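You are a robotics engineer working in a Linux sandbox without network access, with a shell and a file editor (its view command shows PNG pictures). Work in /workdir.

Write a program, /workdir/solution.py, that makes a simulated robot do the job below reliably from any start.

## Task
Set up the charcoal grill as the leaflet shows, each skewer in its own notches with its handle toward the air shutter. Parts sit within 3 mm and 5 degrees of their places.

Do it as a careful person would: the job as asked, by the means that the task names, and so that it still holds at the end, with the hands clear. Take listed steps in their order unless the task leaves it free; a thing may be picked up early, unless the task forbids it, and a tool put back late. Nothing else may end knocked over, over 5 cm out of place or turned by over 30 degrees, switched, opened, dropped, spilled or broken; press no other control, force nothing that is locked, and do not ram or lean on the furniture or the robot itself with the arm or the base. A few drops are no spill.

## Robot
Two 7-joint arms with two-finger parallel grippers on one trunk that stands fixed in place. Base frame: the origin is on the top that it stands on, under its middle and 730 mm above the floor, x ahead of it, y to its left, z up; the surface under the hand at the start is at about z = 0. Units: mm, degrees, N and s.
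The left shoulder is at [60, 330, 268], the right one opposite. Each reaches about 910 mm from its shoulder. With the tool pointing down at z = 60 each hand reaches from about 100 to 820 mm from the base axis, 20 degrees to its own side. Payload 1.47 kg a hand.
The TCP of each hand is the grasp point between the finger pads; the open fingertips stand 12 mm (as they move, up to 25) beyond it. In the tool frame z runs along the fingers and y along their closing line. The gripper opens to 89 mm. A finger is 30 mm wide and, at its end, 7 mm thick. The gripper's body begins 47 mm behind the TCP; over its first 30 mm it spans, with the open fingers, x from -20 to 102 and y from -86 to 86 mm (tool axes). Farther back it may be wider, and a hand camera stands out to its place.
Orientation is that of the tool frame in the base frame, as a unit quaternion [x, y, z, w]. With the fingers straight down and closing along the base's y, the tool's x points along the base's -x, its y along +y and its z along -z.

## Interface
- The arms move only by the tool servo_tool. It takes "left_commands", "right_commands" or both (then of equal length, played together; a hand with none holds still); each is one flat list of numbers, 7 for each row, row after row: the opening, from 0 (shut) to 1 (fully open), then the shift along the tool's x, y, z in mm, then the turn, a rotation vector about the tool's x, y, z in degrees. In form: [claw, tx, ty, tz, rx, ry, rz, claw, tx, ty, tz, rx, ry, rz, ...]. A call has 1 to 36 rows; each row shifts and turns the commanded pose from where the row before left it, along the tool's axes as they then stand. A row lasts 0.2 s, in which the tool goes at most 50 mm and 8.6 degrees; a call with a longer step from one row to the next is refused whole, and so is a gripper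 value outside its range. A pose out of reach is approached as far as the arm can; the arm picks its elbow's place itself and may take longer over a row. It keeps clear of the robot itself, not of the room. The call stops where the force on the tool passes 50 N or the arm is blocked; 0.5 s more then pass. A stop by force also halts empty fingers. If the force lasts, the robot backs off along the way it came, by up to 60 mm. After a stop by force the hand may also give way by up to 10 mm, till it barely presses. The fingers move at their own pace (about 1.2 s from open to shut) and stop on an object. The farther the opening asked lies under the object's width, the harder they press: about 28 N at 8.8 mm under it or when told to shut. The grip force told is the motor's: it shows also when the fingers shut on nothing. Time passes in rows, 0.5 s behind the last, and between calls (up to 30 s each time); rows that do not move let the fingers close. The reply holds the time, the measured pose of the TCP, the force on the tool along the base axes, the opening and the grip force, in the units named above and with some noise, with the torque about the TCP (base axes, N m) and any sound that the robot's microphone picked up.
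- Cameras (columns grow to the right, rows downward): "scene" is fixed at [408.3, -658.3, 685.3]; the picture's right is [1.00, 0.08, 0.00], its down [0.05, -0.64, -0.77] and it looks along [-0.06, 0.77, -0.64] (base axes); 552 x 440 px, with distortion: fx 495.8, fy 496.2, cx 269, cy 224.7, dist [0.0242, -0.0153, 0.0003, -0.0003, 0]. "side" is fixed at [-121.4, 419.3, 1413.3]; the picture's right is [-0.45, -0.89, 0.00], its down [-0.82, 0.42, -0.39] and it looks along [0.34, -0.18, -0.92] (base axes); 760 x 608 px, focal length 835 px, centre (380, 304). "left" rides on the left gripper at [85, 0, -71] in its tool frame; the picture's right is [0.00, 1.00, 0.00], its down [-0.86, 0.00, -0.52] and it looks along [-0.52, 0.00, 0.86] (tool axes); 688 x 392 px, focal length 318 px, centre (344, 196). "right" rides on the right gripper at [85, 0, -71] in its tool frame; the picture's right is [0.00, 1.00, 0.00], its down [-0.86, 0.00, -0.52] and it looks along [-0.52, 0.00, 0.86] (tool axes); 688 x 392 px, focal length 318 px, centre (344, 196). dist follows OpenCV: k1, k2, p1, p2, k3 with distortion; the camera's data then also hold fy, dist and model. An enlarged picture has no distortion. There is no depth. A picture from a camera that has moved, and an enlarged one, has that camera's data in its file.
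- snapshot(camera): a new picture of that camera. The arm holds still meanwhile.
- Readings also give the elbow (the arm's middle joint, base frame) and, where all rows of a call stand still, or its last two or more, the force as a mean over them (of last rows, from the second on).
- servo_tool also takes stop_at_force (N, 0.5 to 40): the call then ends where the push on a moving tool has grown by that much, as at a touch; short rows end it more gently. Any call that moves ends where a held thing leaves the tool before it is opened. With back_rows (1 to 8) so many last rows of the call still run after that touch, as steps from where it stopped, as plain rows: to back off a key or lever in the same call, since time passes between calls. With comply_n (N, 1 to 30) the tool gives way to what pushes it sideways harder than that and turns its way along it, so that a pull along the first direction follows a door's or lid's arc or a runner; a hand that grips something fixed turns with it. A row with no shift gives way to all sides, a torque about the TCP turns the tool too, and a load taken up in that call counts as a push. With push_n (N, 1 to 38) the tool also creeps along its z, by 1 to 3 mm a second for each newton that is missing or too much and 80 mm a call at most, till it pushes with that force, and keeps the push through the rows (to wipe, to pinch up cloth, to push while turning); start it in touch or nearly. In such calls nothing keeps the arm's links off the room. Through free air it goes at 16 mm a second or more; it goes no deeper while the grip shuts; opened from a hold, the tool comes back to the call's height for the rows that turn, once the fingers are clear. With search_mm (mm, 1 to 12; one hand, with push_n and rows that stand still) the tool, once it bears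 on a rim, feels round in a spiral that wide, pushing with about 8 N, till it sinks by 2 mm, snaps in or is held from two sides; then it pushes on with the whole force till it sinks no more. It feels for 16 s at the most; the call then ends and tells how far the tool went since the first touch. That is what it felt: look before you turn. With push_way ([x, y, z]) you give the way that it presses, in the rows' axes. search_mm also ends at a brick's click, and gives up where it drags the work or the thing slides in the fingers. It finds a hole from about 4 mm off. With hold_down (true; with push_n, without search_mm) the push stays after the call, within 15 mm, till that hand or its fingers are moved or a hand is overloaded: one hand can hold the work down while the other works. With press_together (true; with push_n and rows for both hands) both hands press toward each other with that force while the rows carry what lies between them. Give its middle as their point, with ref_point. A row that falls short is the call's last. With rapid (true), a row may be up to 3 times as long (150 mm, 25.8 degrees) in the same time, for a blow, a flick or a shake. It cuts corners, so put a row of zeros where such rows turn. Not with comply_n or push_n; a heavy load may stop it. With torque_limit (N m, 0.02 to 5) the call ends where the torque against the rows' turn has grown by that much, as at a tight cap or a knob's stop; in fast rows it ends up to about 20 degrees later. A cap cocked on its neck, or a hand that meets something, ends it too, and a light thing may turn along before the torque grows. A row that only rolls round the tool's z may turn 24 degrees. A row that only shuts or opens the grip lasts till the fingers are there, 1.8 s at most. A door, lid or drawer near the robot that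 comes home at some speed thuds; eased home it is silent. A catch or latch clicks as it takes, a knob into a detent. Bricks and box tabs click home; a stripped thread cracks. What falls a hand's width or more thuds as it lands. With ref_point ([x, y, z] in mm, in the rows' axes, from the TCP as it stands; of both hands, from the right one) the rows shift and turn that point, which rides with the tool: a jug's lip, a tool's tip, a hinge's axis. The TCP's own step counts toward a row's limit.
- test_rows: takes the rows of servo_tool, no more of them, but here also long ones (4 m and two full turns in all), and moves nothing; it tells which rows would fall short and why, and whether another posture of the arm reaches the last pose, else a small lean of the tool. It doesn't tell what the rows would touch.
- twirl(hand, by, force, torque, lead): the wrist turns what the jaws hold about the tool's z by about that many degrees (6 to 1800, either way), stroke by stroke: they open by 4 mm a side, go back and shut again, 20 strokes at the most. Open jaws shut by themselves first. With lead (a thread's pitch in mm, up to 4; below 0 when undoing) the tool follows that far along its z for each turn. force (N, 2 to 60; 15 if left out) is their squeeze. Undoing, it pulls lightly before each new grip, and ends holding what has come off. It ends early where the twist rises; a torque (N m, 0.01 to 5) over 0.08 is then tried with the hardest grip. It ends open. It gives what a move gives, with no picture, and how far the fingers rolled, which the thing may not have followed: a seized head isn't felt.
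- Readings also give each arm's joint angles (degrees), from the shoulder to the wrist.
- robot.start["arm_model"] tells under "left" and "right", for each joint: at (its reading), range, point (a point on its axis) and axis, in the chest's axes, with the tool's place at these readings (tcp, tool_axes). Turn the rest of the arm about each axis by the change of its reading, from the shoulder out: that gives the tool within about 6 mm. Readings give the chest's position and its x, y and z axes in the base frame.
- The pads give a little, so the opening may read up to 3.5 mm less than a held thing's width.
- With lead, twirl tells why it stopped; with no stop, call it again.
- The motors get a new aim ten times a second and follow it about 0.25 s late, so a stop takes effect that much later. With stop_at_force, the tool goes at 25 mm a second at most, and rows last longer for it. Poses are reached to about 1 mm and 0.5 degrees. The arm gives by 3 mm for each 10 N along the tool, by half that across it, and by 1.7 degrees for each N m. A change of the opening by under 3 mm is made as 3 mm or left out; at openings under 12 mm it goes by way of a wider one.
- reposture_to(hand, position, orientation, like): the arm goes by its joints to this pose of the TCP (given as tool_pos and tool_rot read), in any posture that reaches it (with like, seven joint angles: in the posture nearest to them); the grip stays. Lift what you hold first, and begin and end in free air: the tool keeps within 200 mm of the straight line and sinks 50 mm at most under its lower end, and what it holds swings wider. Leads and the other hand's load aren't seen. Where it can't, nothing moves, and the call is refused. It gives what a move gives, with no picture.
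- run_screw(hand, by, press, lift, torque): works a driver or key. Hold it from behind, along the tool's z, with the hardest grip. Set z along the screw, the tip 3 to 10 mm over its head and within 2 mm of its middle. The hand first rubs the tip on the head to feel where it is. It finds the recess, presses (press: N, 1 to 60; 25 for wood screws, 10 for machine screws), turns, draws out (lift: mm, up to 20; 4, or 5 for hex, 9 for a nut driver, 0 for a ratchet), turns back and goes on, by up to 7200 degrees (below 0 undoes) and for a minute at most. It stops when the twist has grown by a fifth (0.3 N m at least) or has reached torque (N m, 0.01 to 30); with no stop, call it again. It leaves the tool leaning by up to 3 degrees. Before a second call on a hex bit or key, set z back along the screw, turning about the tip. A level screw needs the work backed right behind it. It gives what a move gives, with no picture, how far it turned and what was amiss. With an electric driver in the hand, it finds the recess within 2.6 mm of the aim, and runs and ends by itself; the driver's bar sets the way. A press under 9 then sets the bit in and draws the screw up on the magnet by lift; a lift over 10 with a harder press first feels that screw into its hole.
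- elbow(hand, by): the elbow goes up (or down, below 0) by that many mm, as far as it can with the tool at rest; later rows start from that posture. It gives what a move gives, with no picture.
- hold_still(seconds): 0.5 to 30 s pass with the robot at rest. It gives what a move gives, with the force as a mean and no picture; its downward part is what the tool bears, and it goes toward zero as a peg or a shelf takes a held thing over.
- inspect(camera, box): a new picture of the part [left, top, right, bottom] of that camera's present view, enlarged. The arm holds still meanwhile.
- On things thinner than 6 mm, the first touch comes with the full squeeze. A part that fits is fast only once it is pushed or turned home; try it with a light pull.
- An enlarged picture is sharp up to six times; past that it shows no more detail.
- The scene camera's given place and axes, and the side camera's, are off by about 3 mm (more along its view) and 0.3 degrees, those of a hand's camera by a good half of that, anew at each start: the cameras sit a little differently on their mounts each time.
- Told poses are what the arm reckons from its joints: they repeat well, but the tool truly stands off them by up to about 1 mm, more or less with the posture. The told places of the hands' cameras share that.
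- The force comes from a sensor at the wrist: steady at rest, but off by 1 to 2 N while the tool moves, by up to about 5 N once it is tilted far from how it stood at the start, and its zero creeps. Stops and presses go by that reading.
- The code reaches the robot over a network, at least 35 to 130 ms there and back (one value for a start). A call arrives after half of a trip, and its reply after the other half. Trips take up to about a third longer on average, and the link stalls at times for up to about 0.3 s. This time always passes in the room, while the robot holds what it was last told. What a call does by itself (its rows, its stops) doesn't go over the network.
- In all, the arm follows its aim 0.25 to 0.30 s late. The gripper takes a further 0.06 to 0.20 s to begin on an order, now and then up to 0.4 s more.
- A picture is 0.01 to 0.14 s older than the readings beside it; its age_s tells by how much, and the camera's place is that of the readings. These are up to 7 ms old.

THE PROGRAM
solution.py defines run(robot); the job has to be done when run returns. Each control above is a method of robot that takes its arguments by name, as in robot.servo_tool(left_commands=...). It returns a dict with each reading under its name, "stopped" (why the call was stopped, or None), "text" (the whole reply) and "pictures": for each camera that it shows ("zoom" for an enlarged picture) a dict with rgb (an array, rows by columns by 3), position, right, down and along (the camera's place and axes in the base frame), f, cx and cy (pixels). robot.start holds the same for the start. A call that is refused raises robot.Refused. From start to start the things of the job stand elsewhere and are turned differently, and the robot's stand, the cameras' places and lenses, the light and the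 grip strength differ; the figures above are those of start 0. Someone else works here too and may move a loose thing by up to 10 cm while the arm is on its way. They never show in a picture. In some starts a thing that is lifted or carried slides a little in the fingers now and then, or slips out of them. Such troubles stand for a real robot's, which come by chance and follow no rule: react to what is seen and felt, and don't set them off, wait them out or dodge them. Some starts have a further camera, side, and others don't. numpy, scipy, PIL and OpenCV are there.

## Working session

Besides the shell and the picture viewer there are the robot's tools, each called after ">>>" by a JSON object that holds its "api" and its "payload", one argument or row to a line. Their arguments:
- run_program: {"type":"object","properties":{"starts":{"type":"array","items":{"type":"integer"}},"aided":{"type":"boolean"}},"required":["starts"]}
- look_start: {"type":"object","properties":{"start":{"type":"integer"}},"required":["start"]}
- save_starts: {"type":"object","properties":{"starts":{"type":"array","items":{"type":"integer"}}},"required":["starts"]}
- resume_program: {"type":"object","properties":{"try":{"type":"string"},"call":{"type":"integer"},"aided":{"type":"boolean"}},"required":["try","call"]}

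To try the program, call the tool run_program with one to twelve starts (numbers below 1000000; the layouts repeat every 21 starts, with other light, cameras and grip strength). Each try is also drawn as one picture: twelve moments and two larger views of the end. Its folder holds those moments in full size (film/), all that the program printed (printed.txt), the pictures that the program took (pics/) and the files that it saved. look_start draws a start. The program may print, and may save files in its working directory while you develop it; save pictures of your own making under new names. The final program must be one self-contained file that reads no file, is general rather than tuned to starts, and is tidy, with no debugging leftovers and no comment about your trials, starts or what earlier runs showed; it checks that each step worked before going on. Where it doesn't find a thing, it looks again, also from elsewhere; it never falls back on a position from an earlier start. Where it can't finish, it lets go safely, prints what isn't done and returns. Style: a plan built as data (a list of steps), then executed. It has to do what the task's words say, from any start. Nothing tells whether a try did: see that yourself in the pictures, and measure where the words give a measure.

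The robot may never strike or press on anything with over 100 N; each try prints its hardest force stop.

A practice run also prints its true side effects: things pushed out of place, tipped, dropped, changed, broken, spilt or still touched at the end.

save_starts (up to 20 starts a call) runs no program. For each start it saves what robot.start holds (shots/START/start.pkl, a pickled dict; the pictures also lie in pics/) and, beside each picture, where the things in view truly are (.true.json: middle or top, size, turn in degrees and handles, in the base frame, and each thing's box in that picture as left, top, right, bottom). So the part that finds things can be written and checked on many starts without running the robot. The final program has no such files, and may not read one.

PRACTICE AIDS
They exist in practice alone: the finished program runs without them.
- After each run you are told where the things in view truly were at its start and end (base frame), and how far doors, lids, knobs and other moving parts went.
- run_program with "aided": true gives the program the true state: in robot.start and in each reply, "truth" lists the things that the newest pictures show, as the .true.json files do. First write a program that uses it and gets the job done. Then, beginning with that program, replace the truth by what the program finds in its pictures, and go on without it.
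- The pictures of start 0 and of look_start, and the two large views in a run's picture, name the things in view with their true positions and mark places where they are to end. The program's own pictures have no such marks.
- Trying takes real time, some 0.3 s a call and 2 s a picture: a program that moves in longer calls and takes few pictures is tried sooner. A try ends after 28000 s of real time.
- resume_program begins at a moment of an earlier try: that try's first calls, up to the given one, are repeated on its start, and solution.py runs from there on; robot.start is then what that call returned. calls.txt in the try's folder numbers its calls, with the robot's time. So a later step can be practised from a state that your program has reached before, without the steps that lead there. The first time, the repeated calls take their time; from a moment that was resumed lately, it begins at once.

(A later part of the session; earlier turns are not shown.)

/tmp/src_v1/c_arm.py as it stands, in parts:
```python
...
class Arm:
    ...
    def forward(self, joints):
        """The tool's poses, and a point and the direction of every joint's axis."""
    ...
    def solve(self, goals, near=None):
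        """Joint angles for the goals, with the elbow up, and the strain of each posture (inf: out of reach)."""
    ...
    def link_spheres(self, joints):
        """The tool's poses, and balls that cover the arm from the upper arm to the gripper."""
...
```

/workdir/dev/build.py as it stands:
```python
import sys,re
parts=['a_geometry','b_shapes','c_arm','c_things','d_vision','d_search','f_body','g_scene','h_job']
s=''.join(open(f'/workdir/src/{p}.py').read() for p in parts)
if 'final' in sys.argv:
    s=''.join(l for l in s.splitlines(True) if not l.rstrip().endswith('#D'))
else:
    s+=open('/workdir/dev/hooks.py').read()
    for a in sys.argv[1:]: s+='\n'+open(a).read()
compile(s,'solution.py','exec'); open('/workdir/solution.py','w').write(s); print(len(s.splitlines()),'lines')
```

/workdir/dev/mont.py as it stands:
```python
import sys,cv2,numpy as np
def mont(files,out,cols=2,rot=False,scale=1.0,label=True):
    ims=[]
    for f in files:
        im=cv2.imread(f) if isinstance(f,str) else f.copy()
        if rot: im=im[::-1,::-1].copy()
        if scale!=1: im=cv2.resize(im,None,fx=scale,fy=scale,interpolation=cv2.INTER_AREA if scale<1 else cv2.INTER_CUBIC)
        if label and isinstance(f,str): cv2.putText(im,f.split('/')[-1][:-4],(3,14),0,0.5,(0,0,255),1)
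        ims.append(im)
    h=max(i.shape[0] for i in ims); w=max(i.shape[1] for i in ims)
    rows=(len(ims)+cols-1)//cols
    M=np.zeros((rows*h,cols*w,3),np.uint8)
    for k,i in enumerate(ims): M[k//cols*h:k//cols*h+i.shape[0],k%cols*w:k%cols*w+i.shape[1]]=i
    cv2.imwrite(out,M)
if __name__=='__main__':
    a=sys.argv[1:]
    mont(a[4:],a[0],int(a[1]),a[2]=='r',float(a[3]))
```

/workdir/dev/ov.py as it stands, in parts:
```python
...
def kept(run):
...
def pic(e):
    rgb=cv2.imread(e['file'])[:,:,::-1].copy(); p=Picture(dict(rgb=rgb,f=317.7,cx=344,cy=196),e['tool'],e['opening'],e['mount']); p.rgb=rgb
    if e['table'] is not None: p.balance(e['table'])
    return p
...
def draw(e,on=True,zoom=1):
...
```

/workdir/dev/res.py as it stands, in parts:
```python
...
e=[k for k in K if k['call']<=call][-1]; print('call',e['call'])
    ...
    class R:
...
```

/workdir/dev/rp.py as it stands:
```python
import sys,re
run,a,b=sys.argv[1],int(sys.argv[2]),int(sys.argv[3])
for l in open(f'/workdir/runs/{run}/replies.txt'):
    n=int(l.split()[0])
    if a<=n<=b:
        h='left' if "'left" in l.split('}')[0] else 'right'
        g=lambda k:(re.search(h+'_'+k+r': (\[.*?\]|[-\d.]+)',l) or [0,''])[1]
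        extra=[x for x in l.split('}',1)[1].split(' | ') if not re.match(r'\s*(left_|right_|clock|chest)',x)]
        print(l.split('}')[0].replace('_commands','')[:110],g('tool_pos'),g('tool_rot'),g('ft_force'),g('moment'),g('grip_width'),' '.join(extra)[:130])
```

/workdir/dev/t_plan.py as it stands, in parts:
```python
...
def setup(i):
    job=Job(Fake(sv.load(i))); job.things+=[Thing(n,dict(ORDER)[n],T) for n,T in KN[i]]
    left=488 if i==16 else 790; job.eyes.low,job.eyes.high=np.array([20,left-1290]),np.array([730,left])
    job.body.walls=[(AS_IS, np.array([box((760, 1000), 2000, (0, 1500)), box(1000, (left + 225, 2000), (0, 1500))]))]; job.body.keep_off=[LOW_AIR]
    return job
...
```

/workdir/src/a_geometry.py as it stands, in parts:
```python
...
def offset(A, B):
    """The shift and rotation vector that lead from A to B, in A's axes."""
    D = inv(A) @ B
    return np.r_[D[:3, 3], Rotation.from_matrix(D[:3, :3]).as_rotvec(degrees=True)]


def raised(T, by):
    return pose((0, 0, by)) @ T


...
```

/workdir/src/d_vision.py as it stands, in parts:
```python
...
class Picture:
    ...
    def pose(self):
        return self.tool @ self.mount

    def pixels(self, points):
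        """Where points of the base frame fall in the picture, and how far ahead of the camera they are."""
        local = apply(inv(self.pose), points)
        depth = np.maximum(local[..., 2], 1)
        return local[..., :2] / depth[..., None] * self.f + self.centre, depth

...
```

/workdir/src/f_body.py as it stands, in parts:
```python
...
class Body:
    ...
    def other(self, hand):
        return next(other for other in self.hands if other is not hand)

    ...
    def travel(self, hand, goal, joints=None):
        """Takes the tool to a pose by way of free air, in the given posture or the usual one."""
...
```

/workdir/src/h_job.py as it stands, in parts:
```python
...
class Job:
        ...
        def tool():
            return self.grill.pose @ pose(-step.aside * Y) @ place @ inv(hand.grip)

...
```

```bash
cd /workdir; cut -c1-230 runs/016_start11/log.txt | sed -n 15,140p
```

```text
[56 127s] seen grill [272.2 236.1   0. ] 92.2 up [-0. -0.  1.] 0.29
[63 139s] seen air shutter [482.8 102.5   1.7] 132.4 up [-0.    0.95  0.3 ] 0.43
[63 139s] choose air shutter left 0 0 cost inf pick [ 0.1 10. ] put [ inf 12.2]
[63 139s] stage left 1 [558.   166.11   1.4 ] 12.7
[68 150s] seen pepper skewer [ 239.2 -186.4   13.8] -90.0 up [ 0. -0.  1.] 0.13
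[68 150s] seen chicken skewer [275.2 -51.9  24.3] -89.0 up [ 0. -0.  1.] 0.12
[68 150s] seen charcoal stick [ 482.2 -152.5   18.6] 170.0 up [0. 0. 1.] 0.16
[68 150s] seen charcoal stick [ 405.5 -108.3   15.7] 160.4 up [ 0. -0.  1.] 0.14
[68 150s] from above [-0.09 -0.23  0.34  0.16 -0.08  0.01]
[72 161s] before grasp [-0.11  0.17 -0.2   0.14  0.21 -0.12] 0.25
[74 166s] at grasp [-0.54  0.08 -0.85  0.07 -0.22  0.08]
[76 169s] width 64.0 20.3 [-0.3 -0.2  0.6]
[79 172s] in hand [-0.46  0.01 -0.55 -0.    0.36  0.  ] 0.2 [-0.4   0.01 -0.6  -0.01  0.75  0.01] 0.21 [ 0.  -0.2 -1. ]
[85 181s] seen shutter stand [444.6  15.    0.6] 90.0 up [-0. -0.  1.] 0.13
[87 189s] entry [-0.16  0.08  0.33  0.04  0.04 -0.04] [-0.2 -0.5 -0.5] [-0.01 -0.08 -0.02]
[88 193s] lowered [-0.09  1.32  0.34  0.24  0.1  -0.14] [-0.5 -0.1  1.6] [-0.01 -0.01 -0.01]
[98 208s] seen air shutter [558.  165.6   1.4] 30.0 up [-0.    0.95  0.3 ] 0.47
[98 208s] seen chicken skewer [275.2 -51.9  24.3] -89.0 up [ 0. -0.  1.] 0.14
[98 208s] seen rail [455.9 472.9  -0.7] 86.7 up [ 0.   -0.01  1.  ] 0.13
[98 208s] choose air shutter right 0 0 cost 12.6 pick [0.  0.1] put [ inf 12.2]
[108 230s] seen rail holder [374.6 549.7   0.5] 90.0 up [ 0. -0.  1.] 0.15
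[108 230s] seen shutter stand [444.3  14.7   0.5] 90.0 up [-0. -0.  1.] 0.16
[108 230s] seen rail [455.9 472.9  -0.7] 86.7 up [ 0.   -0.01  1.  ] 0.15
[108 230s] seen rail [445.3 482.7  -1.2] 90.4 up [0. 0. 1.] 0.21
[108 230s] from above [ 0.67  0.55 -0.47  0.39  0.1   0.05]
[112 240s] before grasp [ 0.17  0.3  -0.29  0.1   0.04 -0.07] 0.21
[114 244s] at grasp [0.11 0.16 0.22 0.06 0.15 0.15]
[116 247s] width 64.0 20.4 [-0.1  0.1  0.2]
[119 250s] in hand [ 0.26  0.03  0.22 -0.02 -0.01  0.02] 0.11 [ 2.25  0.02  4.77 -0.   12.23  0.  ] 0.1 [-0.2 -0.1 -1.4]
[125 260s] in hand [-1.91  0.02 -1.72 -0.02  2.33  0.02] 0.14 [-2.08  0.02 -1.87 -0.03  6.81  0.03] 0.17 [-0.6 -0.2 -1.2]
[125 260s] grill [-0.31  0.82 -0.1   0.03 -0.    0.07] 0.26
[126 263s] TROUBLE the right arm falls short
[133 277s] entry [-0.01  0.41 -0.41  0.02 -0.1  -0.03] [ 0.2 -0.1 -1. ] [ 0.   -0.04  0.  ]
[134 281s] lowered [-0.37  5.3   1.26  0.13  0.06 -0.07] [ 0.3 -0.2  0.6] [ 0.02 -0.01 -0.01]
[135 282s] lowered [-0.37  5.27  1.36  0.13  0.06 -0.07] [-0.1 -0.3  0.6] [ 0.06  0.02 -0.02]
[145 295s] seen air shutter [ 320.4 -272.7    1.9] 90.1 up [0.   0.95 0.3 ] 0.51
[145 295s] choose air shutter right 0 0 cost 16.2 pick [10.  1.] put [inf 14.]
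[149 301s] from above [ 1.26 -0.15  0.2   0.23 -0.01 -0.13]
[153 309s] before grasp [-0.41  0.11 -0.08  0.09 -0.04 -0.24] 0.24
[158 316s] at grasp [ 0.08 -0.32  0.47 -0.   -0.05 -0.22]
[160 319s] width 64.0 20.6 [ 0.4 -0.2 -0.1]
[163 322s] in hand [ 0.47  0.02  0.4  -0.02  0.02  0.02] 0.17 [ 1.04  0.02 -0.06 -0.02 -0.01  0.02] 0.17 [ 0.3 -0.1 -1.6]
[169 331s] in hand [-0.53  0.02 -1.2  -0.03 -1.1   0.03] 0.16 [-0.97  0.02 -1.19 -0.03  7.5   0.03] 0.19 [-0.3 -0.1 -1.3]
[169 331s] grill [-0.03  0.48 -0.15  0.04  0.   -0.03] 0.27
[170 334s] TROUBLE the right arm falls short
[179 350s] entry [-0.07 -0.44 -0.2  -0.1  -0.13 -0.18] [ 0.5 -0.2 -1.7] [ 0.02  0.06 -0.01]
[180 354s] lowered [-0.72  1.7   0.33  0.15 -0.04 -0.12] [ 0.5 -0.1 -0.1] [0.01 0.1  0.  ]
[190 368s] seen air shutter [ 330.3 -273.     2.1] 90.2 up [-0.    0.95  0.3 ] 0.52
[190 368s] choose air shutter right 0 0 cost 20.3 pick [10.  2.] put [ inf 16.1]
[190 368s] stage right 1 [602.     9.89   1.4 ] 24.54
[194 375s] from above [ 0.28 -0.59 -1.26 -0.66  0.04  0.04]
[198 383s] before grasp [-0.17  0.35  0.77  1.1  -0.09  0.07] 0.34
[201 387s] at grasp [ 0.22  0.32  0.69 -0.1  -0.02 -0.11]
[203 390s] width 64.0 20.5 [ 0.3  0.  -0.1]
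[206 394s] in hand [ 1.86  0.    2.11  0.   -0.63 -0.  ] 0.04 [ 3.44 -0.    6.1   0.    1.62 -0.  ] 0.08 [ 0.3 -0.2 -1.7]
[209 399s] STOPPED reposture_to stopped (right hand): the held thing left the tool; the commanded pose is now the measured one
[209 399s] TROUBLE the air shutter slipped out of the fingers
[219 412s] seen air shutter [ 327.4 -265.     3.9] 109.4 up [-0.01  0.95  0.31] 0.57
[219 412s] seen rail holder [370. 561.  -0.] 90.4 up [0. 0. 1.] 0.23
[219 412s] choose air shutter right 0 0 cost 22.3 pick [0.3 3.2] put [ inf 17.1]
[219 412s] stage left 2 [558.   166.11   1.4 ] 22.99
[227 428s] from above [-0.16 -0.93  0.98  0.13 -0.05  0.07]
[231 437s] before grasp [-0.06 -0.69 -0.11  0.03 -0.08  0.03] 0.3
[233 440s] at grasp [-0.07  0.11 -0.11 -0.07 -0.41  0.3 ]
[235 443s] width 63.7 20.7 [-0.5  0.2  1.4]
[238 446s] in hand [-0.26  0.01 -0.61 -0.01 -0.1   0.01] 0.26 [ 0.38  0.02 -1.31 -0.02  0.01  0.02] 0.23 [-0.2 -0.5 -0.8]
[244 457s] seen shutter stand [443.8  16.6   0.7] 90.2 up [-0. -0.  1.] 0.15
[249 467s] entry [-1.   -0.57 -0.85  0.05  0.31 -0.43] [ 0.1 -0.3 -0.7] [-0.01 -0.02  0.  ]
[250 471s] lowered [0.13 1.81 0.36 0.14 0.15 0.17] [-0.2 -0.6  1.3] [ 0.   -0.11 -0.01]
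[260 487s] seen air shutter [557.2 168.    2. ] 29.8 up [-0.    0.96  0.29] 0.48
[260 487s] seen chicken skewer [276.  -54.   24.4] -88.3 up [ 0.   -0.01  1.  ] 0.13
[260 487s] seen rail [452.8 473.   -0.5] 86.8 up [-0.   -0.01  1.  ] 0.12
[260 487s] choose air shutter right 0 0 cost 22.5 pick [0.2 3.3] put [ inf 17.1]
[260 487s] stage left 2 [558.   166.11   1.4 ] 22.97
[264 497s] seen shutter stand [444.3  15.    0.4] 90.0 up [-0. -0.  1.] 0.15
[264 497s] seen rail [452.8 473.   -0.5] 86.8 up [-0.   -0.01  1.  ] 0.12
[264 497s] from above [ 0.11 -0.27  0.37 -0.08  0.   -0.05]
[268 506s] before grasp [ 0.17  0.01 -0.4  -0.18 -0.07  0.13] 0.33
[273 512s] at grasp [ 0.26  0.25  0.84  0.03 -0.03  0.03]
[275 516s] width 63.7 20.5 [-0.6  0.   1.4]
[278 519s] in hand [ 0.43  0.    0.54 -0.02  0.03  0.01] 0.26 [ 1.56  0.   -0.64 -0.   -6.35  0.  ] 0.09 [ 0.1 -0.2 -0.7]
[283 526s] seen shutter stand [444.3  15.    0.4] 90.0 up [-0. -0.  1.] 0.15
[287 535s] entry [ 0.29 -0.3  -0.12  0.11 -0.16 -0.01] [ 0.1 -0.4 -0.9] [ 0.   -0.02  0.01]
[288 539s] lowered [ 0.35  0.67  0.51 -0.08 -0.21  0.09] [ 0.3 -0.5  2.1] [ 0.08  0.06 -0.01]
[298 554s] seen air shutter [558.5 165.9   2.2] 29.7 up [-0.    0.95  0.3 ] 0.46
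[298 554s] seen chicken skewer [276.  -54.   24.4] -88.3 up [ 0.   -0.01  1.  ] 0.13
[298 554s] seen rail [452.8 473.   -0.5] 86.8 up [-0.   -0.01  1.  ] 0.12
[298 554s] choose air shutter right 0 0 cost 22.5 pick [0.2 3.3] put [ inf 17.1]
[298 554s] stage left 2 [558.   166.11   1.4 ] 22.97
[302 565s] seen shutter stand [444.4  15.    0.4] 90.1 up [-0. -0.  1.] 0.15
[302 565s] seen rail [452.8 473.   -0.5] 86.8 up [-0.   -0.01  1.  ] 0.13
[302 565s] from above [ 0.19 -0.47  0.35 -0.21  0.    0.02]
[306 574s] before grasp [-0.24  0.04 -0.27  0.11  0.03 -0.01] 0.32
[308 578s] at grasp [ 0.4   0.64  1.33 -0.1  -0.25 -0.03]
[310 581s] width 63.7 21.2 [-0.3  0.1  1. ]
[313 584s] in hand [ 0.58 -0.    0.62 -0.02 -0.    0.01] 0.25 [ 0.8  -0.    0.46 -0.02 -0.    0.01] 0.25 [ 0.1 -0.6 -0.5]
[318 591s] seen shutter stand [444.4  15.    0.4] 90.1 up [-0. -0.  1.] 0.15
[319 596s] TROUBLE the air shutter slipped out of the fingers
[329 610s] seen air shutter [542.8 191.4   1.8] 12.5 up [0.   0.95 0.3 ] 0.43
[329 610s] seen rail [455.7 473.7  -0.4] 86.7 up [ 0. -0.  1.] 0.16
[329 610s] choose air shutter right 0 0 cost 22.4 pick [2.  4.1] put [ inf 16.9]
[329 610s] stage left 1 [558.   166.11   1.4 ] 26.4
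[333 619s] seen rail [455.7 473.7  -0.4] 86.7 up [ 0. -0.  1.] 0.15
[333 619s] from above [-0.39 -0.01  0.28  0.09 -0.03  0.02]
[337 628s] before grasp [ 0.39 -0.03 -0.14 -0.03  0.01 -0.07] 0.27
[341 633s] at grasp [-0.51 -0.43  0.22 -0.1   0.1  -0.03]
[343 637s] width 64.0 20.7 [ 0.7 -0.4  1. ]
[346 640s] in hand [-0.05  0.   -0.05 -0.01  0.1   0.01] 0.25 [-0.38  0.    0.37 -0.    0.93  0.  ] 0.28 [ 0.4 -0.4 -0.5]
[347 642s] STOPPED servo_tool stopped in row 6 (left hand): the held thing left the tool; the commanded pose is now the measured one
[347 642s] TROUBLE the air shutter slipped out of the fingers
[350 646s] cpu 97.85
```

```bash
cd /workdir; python3 dev/rp.py 016_start11 124 127; python3 dev/rp.py 016_start11 202 210;  python3 dev/rp.py 016_start11 309 320; python3 dev/rp.py 016_start11 342 348; cat runs/016_start11/printed.txt | tail -20; ls runs/016_start11
```

```text
124 hold_still {'seconds': 0.7 [350.9, 239.1, 253.8] [0.933, 0.02, 0.36, -0.008] [-0.6, -0.2, -1.2] [0.01, -0.05, 0.01] 64.0 
126 servo_tool {'right': (18, [0.0, -3.52, 0.02, 3.54, -0.0, 0.12, 0.01]), 'stop_at_force': 8 [349.0, 238.5, 224.2] [0.931, 0.019, 0.366, -0.008] [-0.5, -0.1, -1.2] [0.0, -0.03, 0.0] 64.0 right hand out of reach, approached as far as the arm can: row 7 (row 7: the arm would meet the other arm; short by 5.0 mm and 0.0
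127 servo_tool {'right': (3, [0.0, 6.55, -0.01, -7.05, 0.0, -0.0, -0.0]) [349.0, 238.5, 252.8] [0.931, 0.019, 0.365, -0.007] [-0.7, -0.1, -1.1] [0.0, -0.05, -0.01] 64.0 right joints allow a turn about the tool's z of: [80.0, -270.0]
202 servo_tool {'right': (1, [0.0, 0.0, 0.0, 0.0, 0.0, 0.0, 0.0]) [416.3, -273.0, 27.8] [0.981, 0.002, -0.196, 0.0] [0.0, 0.1, 0.3] [-0.03, 0.05, 0.0] 64.0 right joints allow a turn about the tool's z of: [180.0, -230.0]
203 hold_still {'seconds': 0.8 [416.3, -273.0, 27.8] [0.981, 0.002, -0.196, 0.0] [0.3, 0.0, -0.1] [-0.01, 0.11, 0.0] 64.0 
204 servo_tool {'right': (6, [0.0, -2.88, -0.01, -6.92, 0.0, -0.0, 0.0]) [416.1, -272.9, 72.4] [0.981, 0.002, -0.196, 0.0] [0.4, 0.0, -1.5] [-0.01, 0.04, -0.01] 64.0 right joints allow a turn about the tool's z of: [170.0, -180.0]
205 hold_still {'seconds': 0.7 [416.1, -272.9, 72.2] [0.981, 0.002, -0.196, 0.0] [0.3, -0.2, -1.7] [0.01, 0.04, -0.02] 64.0 
207 servo_tool {'right': (11, [0.0, -3.77, -0.01, -9.06, 0.0, -0.0, 0.0]) [415.8, -272.8, 181.3] [0.981, 0.002, -0.196, 0.0] [0.4, 0.0, -1.5] [-0.02, 0.04, 0.0] 64.0 right joints allow a turn about the tool's z of: [160.0, -180.0]
208 reposture_to {'hand': 'left' [-60.2, 777.1, 420.9] [-0.36, 0.933, 0.0, 0.001] [-0.4, -0.3, 0.9] [0.04, -0.06, 0.0] 88.9 
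209 reposture_to {'hand': 'right' [464.1, -224.9, 187.5] [0.966, 0.192, -0.173, 0.017] [-0.7, 4.1, -1.1] [-0.4, 0.06, 0.14] 28.3 heard: thud stopped (right hand): the held thing left the tool; the commanded pose is now the measured one

210 servo_tool {'right': (1, [0.45, 0.0, 0.0, 0.0, 0.0, 0.0, 0.0]) [464.6, -233.8, 188.0] [0.968, 0.184, -0.172, 0.016] [0.5, -0.2, 0.0] [0.01, 0.1, -0.01] 40.8 right joints allow a turn about the tool's z of: [180.0, -170.0]
309 servo_tool {'left': (1, [0.0, 0.0, 0.0, 0.0, 0.0, 0.0, 0.0]) [600.1, 92.0, 27.7] [0.858, -0.498, -0.111, -0.062] [-0.4, 0.0, 1.2] [0.01, 0.03, 0.0] 63.7 left joints allow a turn about the tool's z of: [160.0, -230.0]
310 hold_still {'seconds': 0.8 [-59.9, -777.5, 421.0] [-0.346, 0.938, 0.0, -0.001] [0.4, 0.1, 0.0] [-0.04, 0.07, 0.0] 88.4 
311 servo_tool {'left': (6, [0.0, -1.89, 0.01, -7.26, 0.0, 0.0, 0.0]) [599.9, 91.9, 72.2] [0.858, -0.498, -0.11, -0.062] [-0.1, -0.8, -1.0] [0.07, -0.02, -0.01] 63.7 left joints allow a turn about the tool's z of: [160.0, -230.0]
312 hold_still {'seconds': 0.7 [-59.8, -777.5, 421.0] [-0.346, 0.938, 0.0, -0.001] [0.2, 0.1, 0.0] [-0.04, 0.04, 0.0] 88.4 
314 servo_tool {'left': (12, [0.0, -2.38, 0.0, -9.22, 0.0, 0.0, 0.0]) [600.3, 92.3, 187.0] [0.858, -0.498, -0.109, -0.063] [0.0, -0.7, -0.5] [0.03, -0.02, 0.0] 63.7 left joints allow a turn about the tool's z of: [150.0, -220.0]
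315 reposture_to {'hand': 'right' [-59.8, -777.5, 421.0] [-0.346, 0.938, 0.0, -0.001] [0.3, 0.1, 0.0] [-0.03, 0.06, 0.0] 88.4 
316 reposture_to {'hand': 'left' [600.3, 92.5, 186.5] [0.858, -0.498, -0.109, -0.063] [0.1, -0.6, -0.7] [0.03, -0.02, 0.0] 63.7 
317 hold_still {'seconds': 0.7 [-59.8, -777.5, 421.0] [-0.346, 0.938, 0.0, -0.001] [0.3, 0.1, -0.1] [-0.03, 0.05, 0.0] 88.4 
319 servo_tool {'left': (29, [0.0, 1.23, -0.01, 4.74, -0.0, -0.01, -0.01]), 'stop_at_force': 8 [600.0, 92.8, 100.5] [0.86, -0.494, -0.114, -0.067] [-0.1, -0.5, 1.0] [0.04, -0.02, 0.0] 24.4 left joints allow a turn about the tool's z of: [160.0, -230.0] heard: thud stopped in row 18 (left hand): the held thing left the
320 servo_tool {'left': (1, [0.41, 0.0, 0.0, 0.0, 0.0, 0.0, 0.0]) [599.9, 92.8, 100.4] [0.86, -0.494, -0.114, -0.067] [0.3, -0.4, 1.1] [0.02, 0.02, 0.01] 36.9 left joints allow a turn about the tool's z of: [160.0, -230.0]
342 servo_tool {'left': (1, [0.0, 0.0, 0.0, 0.0, 0.0, 0.0, 0.0]) [562.0, 107.2, 28.8] [0.765, -0.614, -0.153, -0.124] [0.1, -0.4, 1.6] [0.01, 0.02, 0.02] 64.0 left joints allow a turn about the tool's z of: [150.0, -250.0]
343 hold_still {'seconds': 0.8 [-59.8, -777.5, 421.0] [-0.346, 0.938, 0.0, -0.001] [0.5, 0.0, -0.1] [-0.03, 0.08, 0.0] 88.4 
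344 servo_tool {'left': (6, [0.0, -2.89, -0.01, -6.92, -0.0, -0.0, -0.0]) [561.6, 106.7, 74.4] [0.764, -0.614, -0.155, -0.127] [0.4, -0.3, -0.8] [-0.03, 0.06, 0.02] 64.0 left joints allow a turn about the tool's z of: [150.0, -250.0]
345 hold_still {'seconds': 0.7 [-59.8, -777.5, 421.0] [-0.346, 0.938, 0.0, -0.001] [0.3, 0.1, -0.1] [-0.05, 0.05, 0.0] 88.4 
347 servo_tool {'left': (12, [0.0, -3.71, -0.04, -8.7, 0.0, -0.0, -0.0]) [561.8, 107.2, 127.8] [0.764, -0.614, -0.155, -0.127] [0.5, -0.7, 0.7] [0.05, 0.07, 0.03] 44.7 left joints allow a turn about the tool's z of: [150.0, -260.0] stopped in row 6 (left hand): the held thing left the tool; the co
348 servo_tool {'left': (1, [0.64, 0.0, 0.0, 0.0, 0.0, 0.0, 0.0]) [561.7, 107.2, 128.2] [0.764, -0.614, -0.155, -0.127] [0.2, -0.4, 1.0] [0.01, 0.03, 0.02] 56.7 left joints allow a turn about the tool's z of: [150.0, -260.0]
air shutter into its guides: the right arm falls short
air shutter into its guides: the right arm falls short
air shutter into its guides: the air shutter slipped out of the fingers
air shutter into its guides: the air shutter slipped out of the fingers
air shutter into its guides: the air shutter slipped out of the fingers
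Not done: air shutter into its guides; grate onto the ledges; first charcoal stick onto the grate; second charcoal stick onto the grate; back rail into its brackets; front rail into its brackets; chicken skewer into the left notches; pepper skewer into the middle notches; meatball skewer into the right notches
calls.txt
film
film.png
kept.pkl
landed.pkl
log.txt
pics
printed.txt
replies.txt
solution.py
```

```bash
cd /workdir; sed -n 120,128p runs/016_start11/calls.txt | cut -c1-150; cat > /tmp/t.py <<'EOF'
def go(job,hand):
    b=job.body; L=b.other(hand); hand.asked=0
    def test():
        rows=[[0,*offset(hand.tool,raised(hand.tool,-4))]]*30
        r=b.robot.test_rows(right_commands=np.ravel(rows).tolist())
        print(L.joints.round(), r['text'][:260])
    print(hand.joints, hand.tool[:3,3]); test()
    for turn,lean,bend in ((105,20,65),(105,40,45),(130,30,55),(150,30,55),(75,30,55)):
        q=np.array([L.arm.sense*L.side*turn,lean,0,bend,0,180-lean-bend-5,L.joints[6]])
        try: b.travel(L,L.arm.forward(q)[0][0],q); test()
        except Trouble as e: print(turn,lean,e)
EOF
python3 dev/res.py 016_start11 125 /tmp/t.py; cat > /tmp/a.py <<'EOF'
from t_plan import *
from ov import kept
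K=kept('016_start11'); e=[k for k in K if k['call']==125][0]; print(e['joints'])
job=setup(11); L,R=job.body.hands
print(L.arm.low,L.arm.high)
q=R.arm.solve(raised(e['tool'],-30),e['joints'][1])[0]
T,B,s=R.arm.link_spheres(q); T2,B2,_=L.arm.link_spheres(e['joints'][0])
print(B[0].round(),B2[0].round()); print((norm(B[0][:,None]-B2[0],axis=-1)-s[:,None]-s).round())
print(R.arm.forward(q)[1].round())
EOF
cp /tmp/a.py dev/a.py; dev/py dev/a.py
```

```text
120 253.3 s servo_tool
121 255.6 s reposture_to
122 258.1 s reposture_to
123 259.3 s reposture_to
124 260.5 s hold_still
125 260.6 s snapshot
126 262.8 s servo_tool
127 264.0 s servo_tool
128 265.8 s reposture_to
1557 lines
call 125
[array([-77.8,  -0.1, -27.3,  85.2,   0. ,  94.9, 117.1]), array([ 75.2,  22.8,  -0.7,  92.5, -47.4,  59.7,  95.3])]
[-175. -116. -175.   -3. -175.  -95. -175.] [175. 118. 175. 181. 175. 178. 175.]
[[  83. -249.  390.]
 [ 106. -167.  513.]
 [ 197.  157.  414.]
 [ 180.   98.  448.]
 [ 164.   39.  482.]
 [ 147.  -20.  516.]
 [ 131.  -79.  550.]
 [ 237.  234.  350.]
 [ 207.  233.  383.]
 [ 176.  231.  416.]] [[ 53. 355. 414.]
 [ 46. 380. 561.]
 [-41. 703. 667.]
 [-23. 636. 661.]
 [ -5. 569. 655.]
 [ 13. 501. 650.]
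 [ 32. 434. 644.]
 [-61. 777. 591.]
 [-61. 777. 636.]
 [-61. 777. 681.]]
[[405. 443. 824. 751. 679. 621. 550. 903. 912. 923.]
 [324. 333. 711. 637. 563. 504. 430. 800. 804. 811.]
 [ 70. 122. 497. 427. 358. 305. 241. 567. 579. 595.]
 [109. 142. 525. 453. 381. 325. 256. 602. 612. 625.]
 [156. 174. 559. 485. 412. 354. 281. 641. 649. 659.]
 [224. 230. 612. 538. 463. 404. 330. 699. 705. 712.]
 [281. 276. 654. 579. 504. 445. 370. 745. 748. 754.]
 [ 77. 158. 504. 439. 376. 332. 278. 560. 578. 598.]
 [ 47. 119. 476. 409. 344. 298. 241. 536. 552. 571.]
 [ 22.  83. 450. 381. 314. 265. 205. 515. 530. 547.]]
[[[  60. -330.  268.]
  [  60. -330.  268.]
  [  93. -213.  535.]
  [ 106. -167.  513.]
  [ 197.  157.  414.]
  [ 197.  157.  414.]
  [ 250.  235.  335.]]]
```

>>> {"api": "resume_program", "payload": {
  "try": "016_start11",
  "call": 125
}}

```text
start 11: the program ran to its end; ended at 271 s after 13 calls; force stops 0; side effects: grill shutter is still touched; picture: runs/029_start11/film.png
truly, at the start (base frame, mm): clay table grill middle [276.0, 236.0, 62.0], turned 92.0 degrees; iron fire grate middle [121.0, 567.0, 16.0], turned 102.0 degrees; air shutter middle [518.0, 135.0, 4.0], turned 132.0 degrees; notched rail middle [456.0, 472.0, 12.0], turned 87.0 degrees; charcoal stick middle [484.0, -155.0, 13.0], turned -100.0 degrees; notched rail middle [251.0, 569.0, 12.0], turned 83.0 degrees; charcoal stick middle [405.0, -109.0, 13.0], turned 71.0 degrees; chicken skewer middle [262.0, -53.0, 21.0], turned -89.0 degrees; pepper skewer middle [226.0, -187.0, 13.0], turned 90.0 degrees; meatball skewer middle [260.0, 14.0, 21.0], turned -89.0 degrees; shutter stand middle [445.0, 15.0, 20.0], turned -90.0 degrees; skewer plate middle [276.0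, -53.0, 5.0], turned -89.0 degrees; leaflet middle [609.0, 502.0, 133.0], turned -84.0 degrees; rail holder middle [375.0, 550.0, 9.0], turned -90.0 degrees
truly, at the end (base frame, mm): clay table grill middle [276.0, 236.0, 62.0], turned 92.0 degrees; iron fire grate middle [121.0, 567.0, 16.0], turned 102.0 degrees; air shutter middle [362.0, 239.0, 195.0], turned 92.0 degrees; notched rail middle [456.0, 472.0, 12.0], turned 87.0 degrees; charcoal stick middle [484.0, -155.0, 13.0], turned -100.0 degrees; notched rail middle [251.0, 569.0, 12.0], turned 83.0 degrees; charcoal stick middle [405.0, -109.0, 13.0], turned 71.0 degrees; chicken skewer middle [262.0, -53.0, 21.0], turned -89.0 degrees; pepper skewer middle [226.0, -187.0, 13.0], turned 90.0 degrees; meatball skewer middle [260.0, 14.0, 21.0], turned -89.0 degrees; shutter stand middle [445.0, 15.0, 20.0], turned -90.0 degrees; skewer plate middle [276.0, -53.0, 5.0], turned -89.0 degrees; rail holder middle [375.0, 550.0, 9.0], turned -90.0 degrees; leaflet middle [609.0, 502.0, 133.0], turned -84.0 degrees
[ 75.2  22.8  -0.7  92.5 -47.4  59.7  95.3] [350.9 239.  253.8]
[-78.  -0. -27.  85.   0.  95. 117.] right hand would fall short: row 10, 11, 12, 13, 14, 15, 16, 17, 18, 19, 20, 21, 22, 23, 24, 25, 26, 27, 28, 29, 30 (row 10: the arm would meet the other arm; short by 4.0 mm and 0.0 degrees; no clear posture reaches the last pose from here; it does with the t
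[-102.   20.   -4.   65.    2.   90.  116.] every row is in reach
[-103.   40.   -5.   44.    3.   90.  115.] every row is in reach
[-128.   30.   -4.   56.    2.   90.  114.] every row is in reach
[-147.   30.   -5.   55.    3.   90.  113.] every row is in reach
[-74.  30.  -1.  54.   0.  90. 113.] every row is in reach
```

```bash
cd /workdir; cut -c1-200 runs/016_start16/log.txt | sed -n 1,16p; cat > dev/a.py <<'EOF'
from ov import *
K=kept('016_start16')
ims=[]
for e in K[:10]:
    p=pic(e); im=draw(e,False); u=p.pixels(np.array([[131,-160,12.]]))[0][0]; cv2.circle(im,tuple(u.astype(int)),8,(0,0,255),1); print(e['call'],e['hand'],p.pose[:3,3].round(),u.round())
    if e['hand']=='right': ims.append(im)
mont(ims,'v/a.png',2)
EOF
dev/py dev/a.py; cat dev/t_find.py dev/lib.py dev/sv.py; grep -n "sure\|seen" runs/016_start0/log.txt | head -16
```

```text
[44 69s] seen grill [ 295.1 -177.8   -0.2] -94.8 up [-0.  0.  1.] 0.25
[44 69s] seen leaflet [539.   88.7   4.1] -92.2 up [-0.    0.87  0.5 ] 0.29
[44 69s] seen rail holder [375.2 150.2  -1.3] 90.2 up [-0.  0.  1.] 0.38
[44 69s] seen shutter stand [ 445.1 -385.2   -0.1] 89.9 up [ 0. -0.  1.] 0.31
[44 69s] seen plate [ 295.1 -460.2    0. ] 89.9 up [-0.  0.  1.] 0.23
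[44 69s] seen grate [153.5 144.7  -0.5] 164.7 up [ 0.   -0.01  1.  ] 0.27
[44 69s] seen pepper skewer [ 265.6 -596.3   17.9] -135.5 up [ 0.   -0.08  1.  ] 0.21
[44 69s] seen chicken skewer [ 162.2 -449.1   13.9] -96.7 up [ 0.   -0.01  1.  ] 0.16
[44 69s] seen meatball skewer [ 258.4 -370.    21.4] 90.4 up [ 0.   -0.01  1.  ] 0.21
[44 69s] seen rail [469.4  27.4  -2. ] 88.0 up [ 0.   -0.01  1.  ] 0.22
[44 69s] seen rail [423.6 154.9   2.4] 90.2 up [-0. -0.  1.] 0.09
[44 69s] seen charcoal stick [ 628.5 -301.7   13.9] 172.5 up [ 0. -0.  1.] 0.26
[44 69s] seen charcoal stick [ 499.4 -523.4   12.9] 48.4 up [0. 0. 1.] 0.22
[44 69s] seen air shutter [ 560.1 -169.3    4. ] -52.3 up [0.   0.96 0.29] 0.3
[50 107s] seen grill [ 295.5 -177.7    0.2] -94.7 up [-0.  0.  1.] 0.23
[50 107s] seen pepper skewer [ 265.6 -596.3   17.9] -135.5 up [ 0.   -0.08  1.  ] 0.14
5 left [418. -61. 518.] [407. 375.]
9 left [418. 239. 518.] [594. 376.]
13 left [398. 529. 518.] [776. 360.]
17 left [242. 562. 518.] [-108.  127.]
21 left [252. 131. 518.] [160. 121.]
28 right [419.  59. 519.] [481. 374.]
32 right [ 419. -240.  518.] [294. 375.]
36 right [ 399. -531.  518.] [112. 361.]
40 right [ 241. -560.  518.] [594. 126.]
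44 right [ 252. -130.  518.] [325. 120.]
from lib import *
import lib
mounts=pickle.load(open('dev/mounts.pkl','rb'))
def tp(t):
    n=t['name']; c=t['centre']; B=pose(c,z=t['yaw']); G=pose([*c[:2],0],z=t['yaw'])
    if 'grill' in n: return G@pose([0,4,0])
    if 'leaflet' in n: return G@pose([0,-96.5,5],x=60)
    if n in('rail holder','shutter stand','skewer plate'): return G
    if 'grate' in n: return B@pose([0,0,-16])
    if 'rail' in n: return B@pose([0,0,-12])
    if 'shutter' in n: return pose(c,x=73,z=t['yaw'])@pose([0,11.5,-46])
    if 'charc' in n: return B@pose(z=90)
    return B@pose([0,14,0])
ORDER=[('clay table grill',GRILL),('leaflet',LEAFLET),('rail holder',HOLDER),('shutter stand',STAND),('skewer plate',PLATE),('iron fire grate',GRATE),('pepper skewer',PEPPER),('chicken skewer',CHICKEN),('meatball skewer',MEATBALL),('notched rail',RAIL),('notched rail',RAIL),('charcoal stick',CHARCOAL),('charcoal stick',CHARCOAL),('air shutter',SHUTTER)]
def err(K,T,ts):
    e=[offset(tp(t)@S,T) for t in ts for S in (K.twins if 'skewer' not in t['name'][5:] else (AS_IS,pose([0,-28,0],z=180)))]; e=min(e,key=lambda o:norm(o[:3])+abs(o[5])+abs(o[4])); return norm(e[:3]),max(abs(e[5]),abs(e[4]))
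def test(i,ps,tru):
    t0=time.time(); known=[]; out=[]; items=[]
    ends=table_ends(ps)
    for k,(n,K) in enumerate(ORDER):
        lib.DEBUG=[0]
        T,s=find(K,ps,(20,ends[0]+20),(730,ends[1]-20),known,known if K.grasps else ())
        if T is None: out.append(f'{n[:7]} NONE!!'); continue
        e=err(K,T,tru[n]); bad=e[0]>6 or e[1]>4
        alt=[a*c/(c+15)*b**.5 for a,c,b,_,F in lib.DEBUG[1:] if not any(norm(offset(T@S,F)[:3])<12 and norm(offset(T@S,F)[3:])<15 for S in K.twins)]
        out.append(f'{n[:4]} {100*s:.0f}/{100*max(alt+[0]):.0f}'+(f' BAD({e[0]:.0f},{e[1]:.0f})' if bad else f'~{e[0]:.0f}' if e[0]>2.5 else ''))
        known.append(Thing(n,K,T)); items.append((K.shape,T))
    print(i,f'{time.time()-t0:.0f}s',*ends,' '.join(out),flush=True)
    mont([overlay(p,items) for p in ps],f'v/f{i}.png',2)
if __name__=='__main__':
  for i in map(int,sys.argv[1:]):
    d=sv.load(i); ps=pictures(d,mounts[i],('overview',))
    tru=dict(d['truth']); tru['clay table grill']=[t for p in ps for t in p.truth if 'grill' in t['name']][:1]
    test(i,ps,tru)
import sys,os; sys.path.insert(0,'/workdir/dev')
for _f in ('a_geometry','b_shapes','c_arm','c_things','d_vision','d_search','f_body','g_scene','h_job'):
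    _p=f'/workdir/src/{_f}.py'
    if os.path.exists(_p): exec(compile(open(_p).read(),_p,'exec'))
import sv,pickle,time
from mont import mont
np.set_printoptions(precision=2,suppress=True,linewidth=200)
DEBUG=None
def note(*a): print(*a)
def trace(*a): pass
def landed(*a): pass
def keep(*a): pass
def report(t,s): print('seen',t.name,t.pose[:3,3],round(heading(t.pose[:,0]),1),round(s,2))
def pictures(d,mounts=None,tags=None):
    out=[]
    for h in ('left','right'):
        ps=[]
        for e in d['log']:
            if e['hand']==h and (tags is None or e['tag'] in tags or e['tag']=='overview'):
                p=Picture(e['shot'],e['tool'],e['opening'],mounts[h] if mounts else CAMERA); p.tag=e['tag']; p.hand=h; p.rgb=e['shot']['rgb']; p.truth=e['truth'] or []; p.opening=e['opening']; ps.append(p)
        t=table_colour([p for p in ps if p.tag=='overview'])
        for p in ps: p.balance(t)
        out+=[p for p in ps if tags is None or p.tag in tags]
    return out
def overlay(p,items,zoom=1,screens=(),crop=None,fingers=True):
    im=(255*(p.rgb[:,:,::-1]/255.)**.7).astype(np.uint8)
    if zoom!=1: im=cv2.resize(im,None,fx=zoom,fy=zoom,interpolation=cv2.INTER_CUBIC)
    allp=[]
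    for shape,T in items:
        t=Traces(p,shape,T,screens,2)
        if not len(t.index): continue
        e,v,w=t.nearest(.4); P=(t.pixels+.5)*zoom-.5; allp.append(P)
        for a,n,vv in zip(P,t.normals,v):
            tt=n[::-1]*[1,-1]*1.2*zoom**.5; cv2.line(im,tuple(((a-tt)*16).astype(int)),tuple(((a+tt)*16).astype(int)),(0,255,0) if vv>.2 else (0,0,255),1,cv2.LINE_AA,4)
    if crop and allp:
        c=(np.vstack(allp).min(0)+np.vstack(allp).max(0))/2; w,h=crop
        x=int(np.clip(c[0]-w/2,0,max(0,im.shape[1]-w))); y=int(np.clip(c[1]-h/2,0,max(0,im.shape[0]-h))); im=im[y:y+h,x:x+w]
    return im
def geofit(make,par,free,groups,rounds,sig,fingers=True,prior=3.):
    """groups: [T, pictures, screens]; each group's pose is free within sig (base axes about its origin). Schur per group."""
    par0=dict(par); T0=[g[0].copy() for g in groups]; mv=[np.zeros(6) for g in groups]; sig=np.array(sig,float)
    for tol in rounds:
        S=make(par); D=[]
        for k in free:
            for h in (.01,-.01,.001,-.001):
                s=make({**par,k:par[k]+h})
                if s.edges.shape==S.edges.shape and np.abs(s.edges-S.edges).max()<.2: break
            else: s=S; print('stuck',k)
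            D.append((s.edges-S.edges)/h)
        n=len(free); H=np.eye(n)/prior**2; b=-np.array([par[k]-par0[k] for k in free])/prior**2; keep=[]; Q=[]
        for gi,(T,pics,scr) in enumerate(groups):
            Hg=np.zeros((n+6,n+6)); bg=np.zeros(n+6); about=pose(T0[gi][:3,3]) if len(sig)==6 else T0[gi]
            for p in pics:
                t=Traces(p,S,T,scr,max(2,2*tol))
                if not len(t.index): continue
                e,v,w=t.nearest(tol); sl=t.sides@T[:3,:3]; E=S.edges[t.index]; Pl=apply(inv(T),t.points)
                o=(unit(Pl-E[:,:3])*sl).sum(1)
                J=np.c_[np.array([(d[t.index,:3]*sl).sum(1)+d[t.index,12]*o for d in D]).reshape(n,len(e)).T,t.rates(about)]
                Hg+=J.T@(w[:,None]*J); bg+=J.T@(w*e); Q.append(v.mean())
            A=inv(Hg[n:,n:]+np.diag(sig[:6]**-2.)); r=bg[n:]-mv[gi]/sig[:6]**2; B=Hg[:n,n:]
            H+=Hg[:n,:n]-B@A@B.T; b+=bg[:n]-B@A@r; keep.append((A,B,r,about))
        x=np.linalg.solve(H,b) if n else np.zeros(0)
        for k,d in zip(free,x): par[k]+=d
        for gi,(A,B,r,about) in enumerate(keep):
            mv[gi]+=A@(r-B.T@x); groups[gi][0]=about@nudge(mv[gi])@inv(about)@T0[gi]
    if n: print(' '.join(f'{k}={par[k]:.2f}({s:.2f})' for k,s in zip(free,np.sqrt(np.diag(inv(H))))))
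    print('quality',np.mean(Q).round(3),'moved mean',np.mean(mv,0),'sd',np.std(mv,0))
import pickle,glob,numpy as np
def path(i): return sorted(glob.glob(f'/workdir/runs/00[789]_start{i}/survey.pkl'))[-1]
def load(i): return pickle.load(open(path(i),'rb'))
1:[46 76s] seen grill [281.2 133.6   1.1] -97.1 up [0. 0. 1.] 0.27
2:[46 76s] seen leaflet [525.9 433.4   5.6] -80.8 up [-0.    0.87  0.5 ] 0.34
3:[46 76s] seen rail holder [425.2 451.7   1.5] 91.3 up [ 0. -0.  1.] 0.22
4:[46 76s] seen shutter stand [444.3 -85.1   0.4] 89.8 up [ 0. -0.  1.] 0.39
5:[46 76s] seen plate [ 248.3 -155.3    0.7] 81.2 up [ 0. -0.  1.] 0.39
6:[46 76s] seen grate [267.1 523.9   1.3] 116.2 up [-0. -0.  1.] 0.31
7:[46 76s] seen pepper skewer [ 219.5 -182.6   24.1] 22.0 up [-0.    0.01  1.  ] 0.26
8:[46 76s] seen chicken skewer [159.7 -70.4  19.5] -98.2 up [0.   0.12 0.99] 0.22
9:[46 76s] seen meatball skewer [464.7  73.1  13.8] -35.3 up [ 0.   -0.01  1.  ] 0.36
10:[46 76s] seen rail [449.1 449.   13.8] 91.3 up [ 0.   -0.02  1.  ] 0.37
11:[46 76s] seen rail [401.1 448.4  13.5] 91.3 up [0. 0. 1.] 0.37
12:[46 76s] seen charcoal stick [557.3  72.2  13.1] 177.7 up [0.   0.01 1.  ] 0.31
13:[46 76s] seen charcoal stick [ 466.4 -201.7   13.5] 49.9 up [0.   0.01 1.  ] 0.29
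14:[46 76s] seen air shutter [654.3 -98.2   2. ] -62.9 up [-0.01  0.96  0.29] 0.32
15:[56 123s] seen grill [281.4 134.4   0.7] -97.0 up [-0.  0.  1.] 0.3
16:[68 148s] seen air shutter [655.6 -98.9   3. ] -63.3 up [-0.    0.96  0.3 ] 0.26
```

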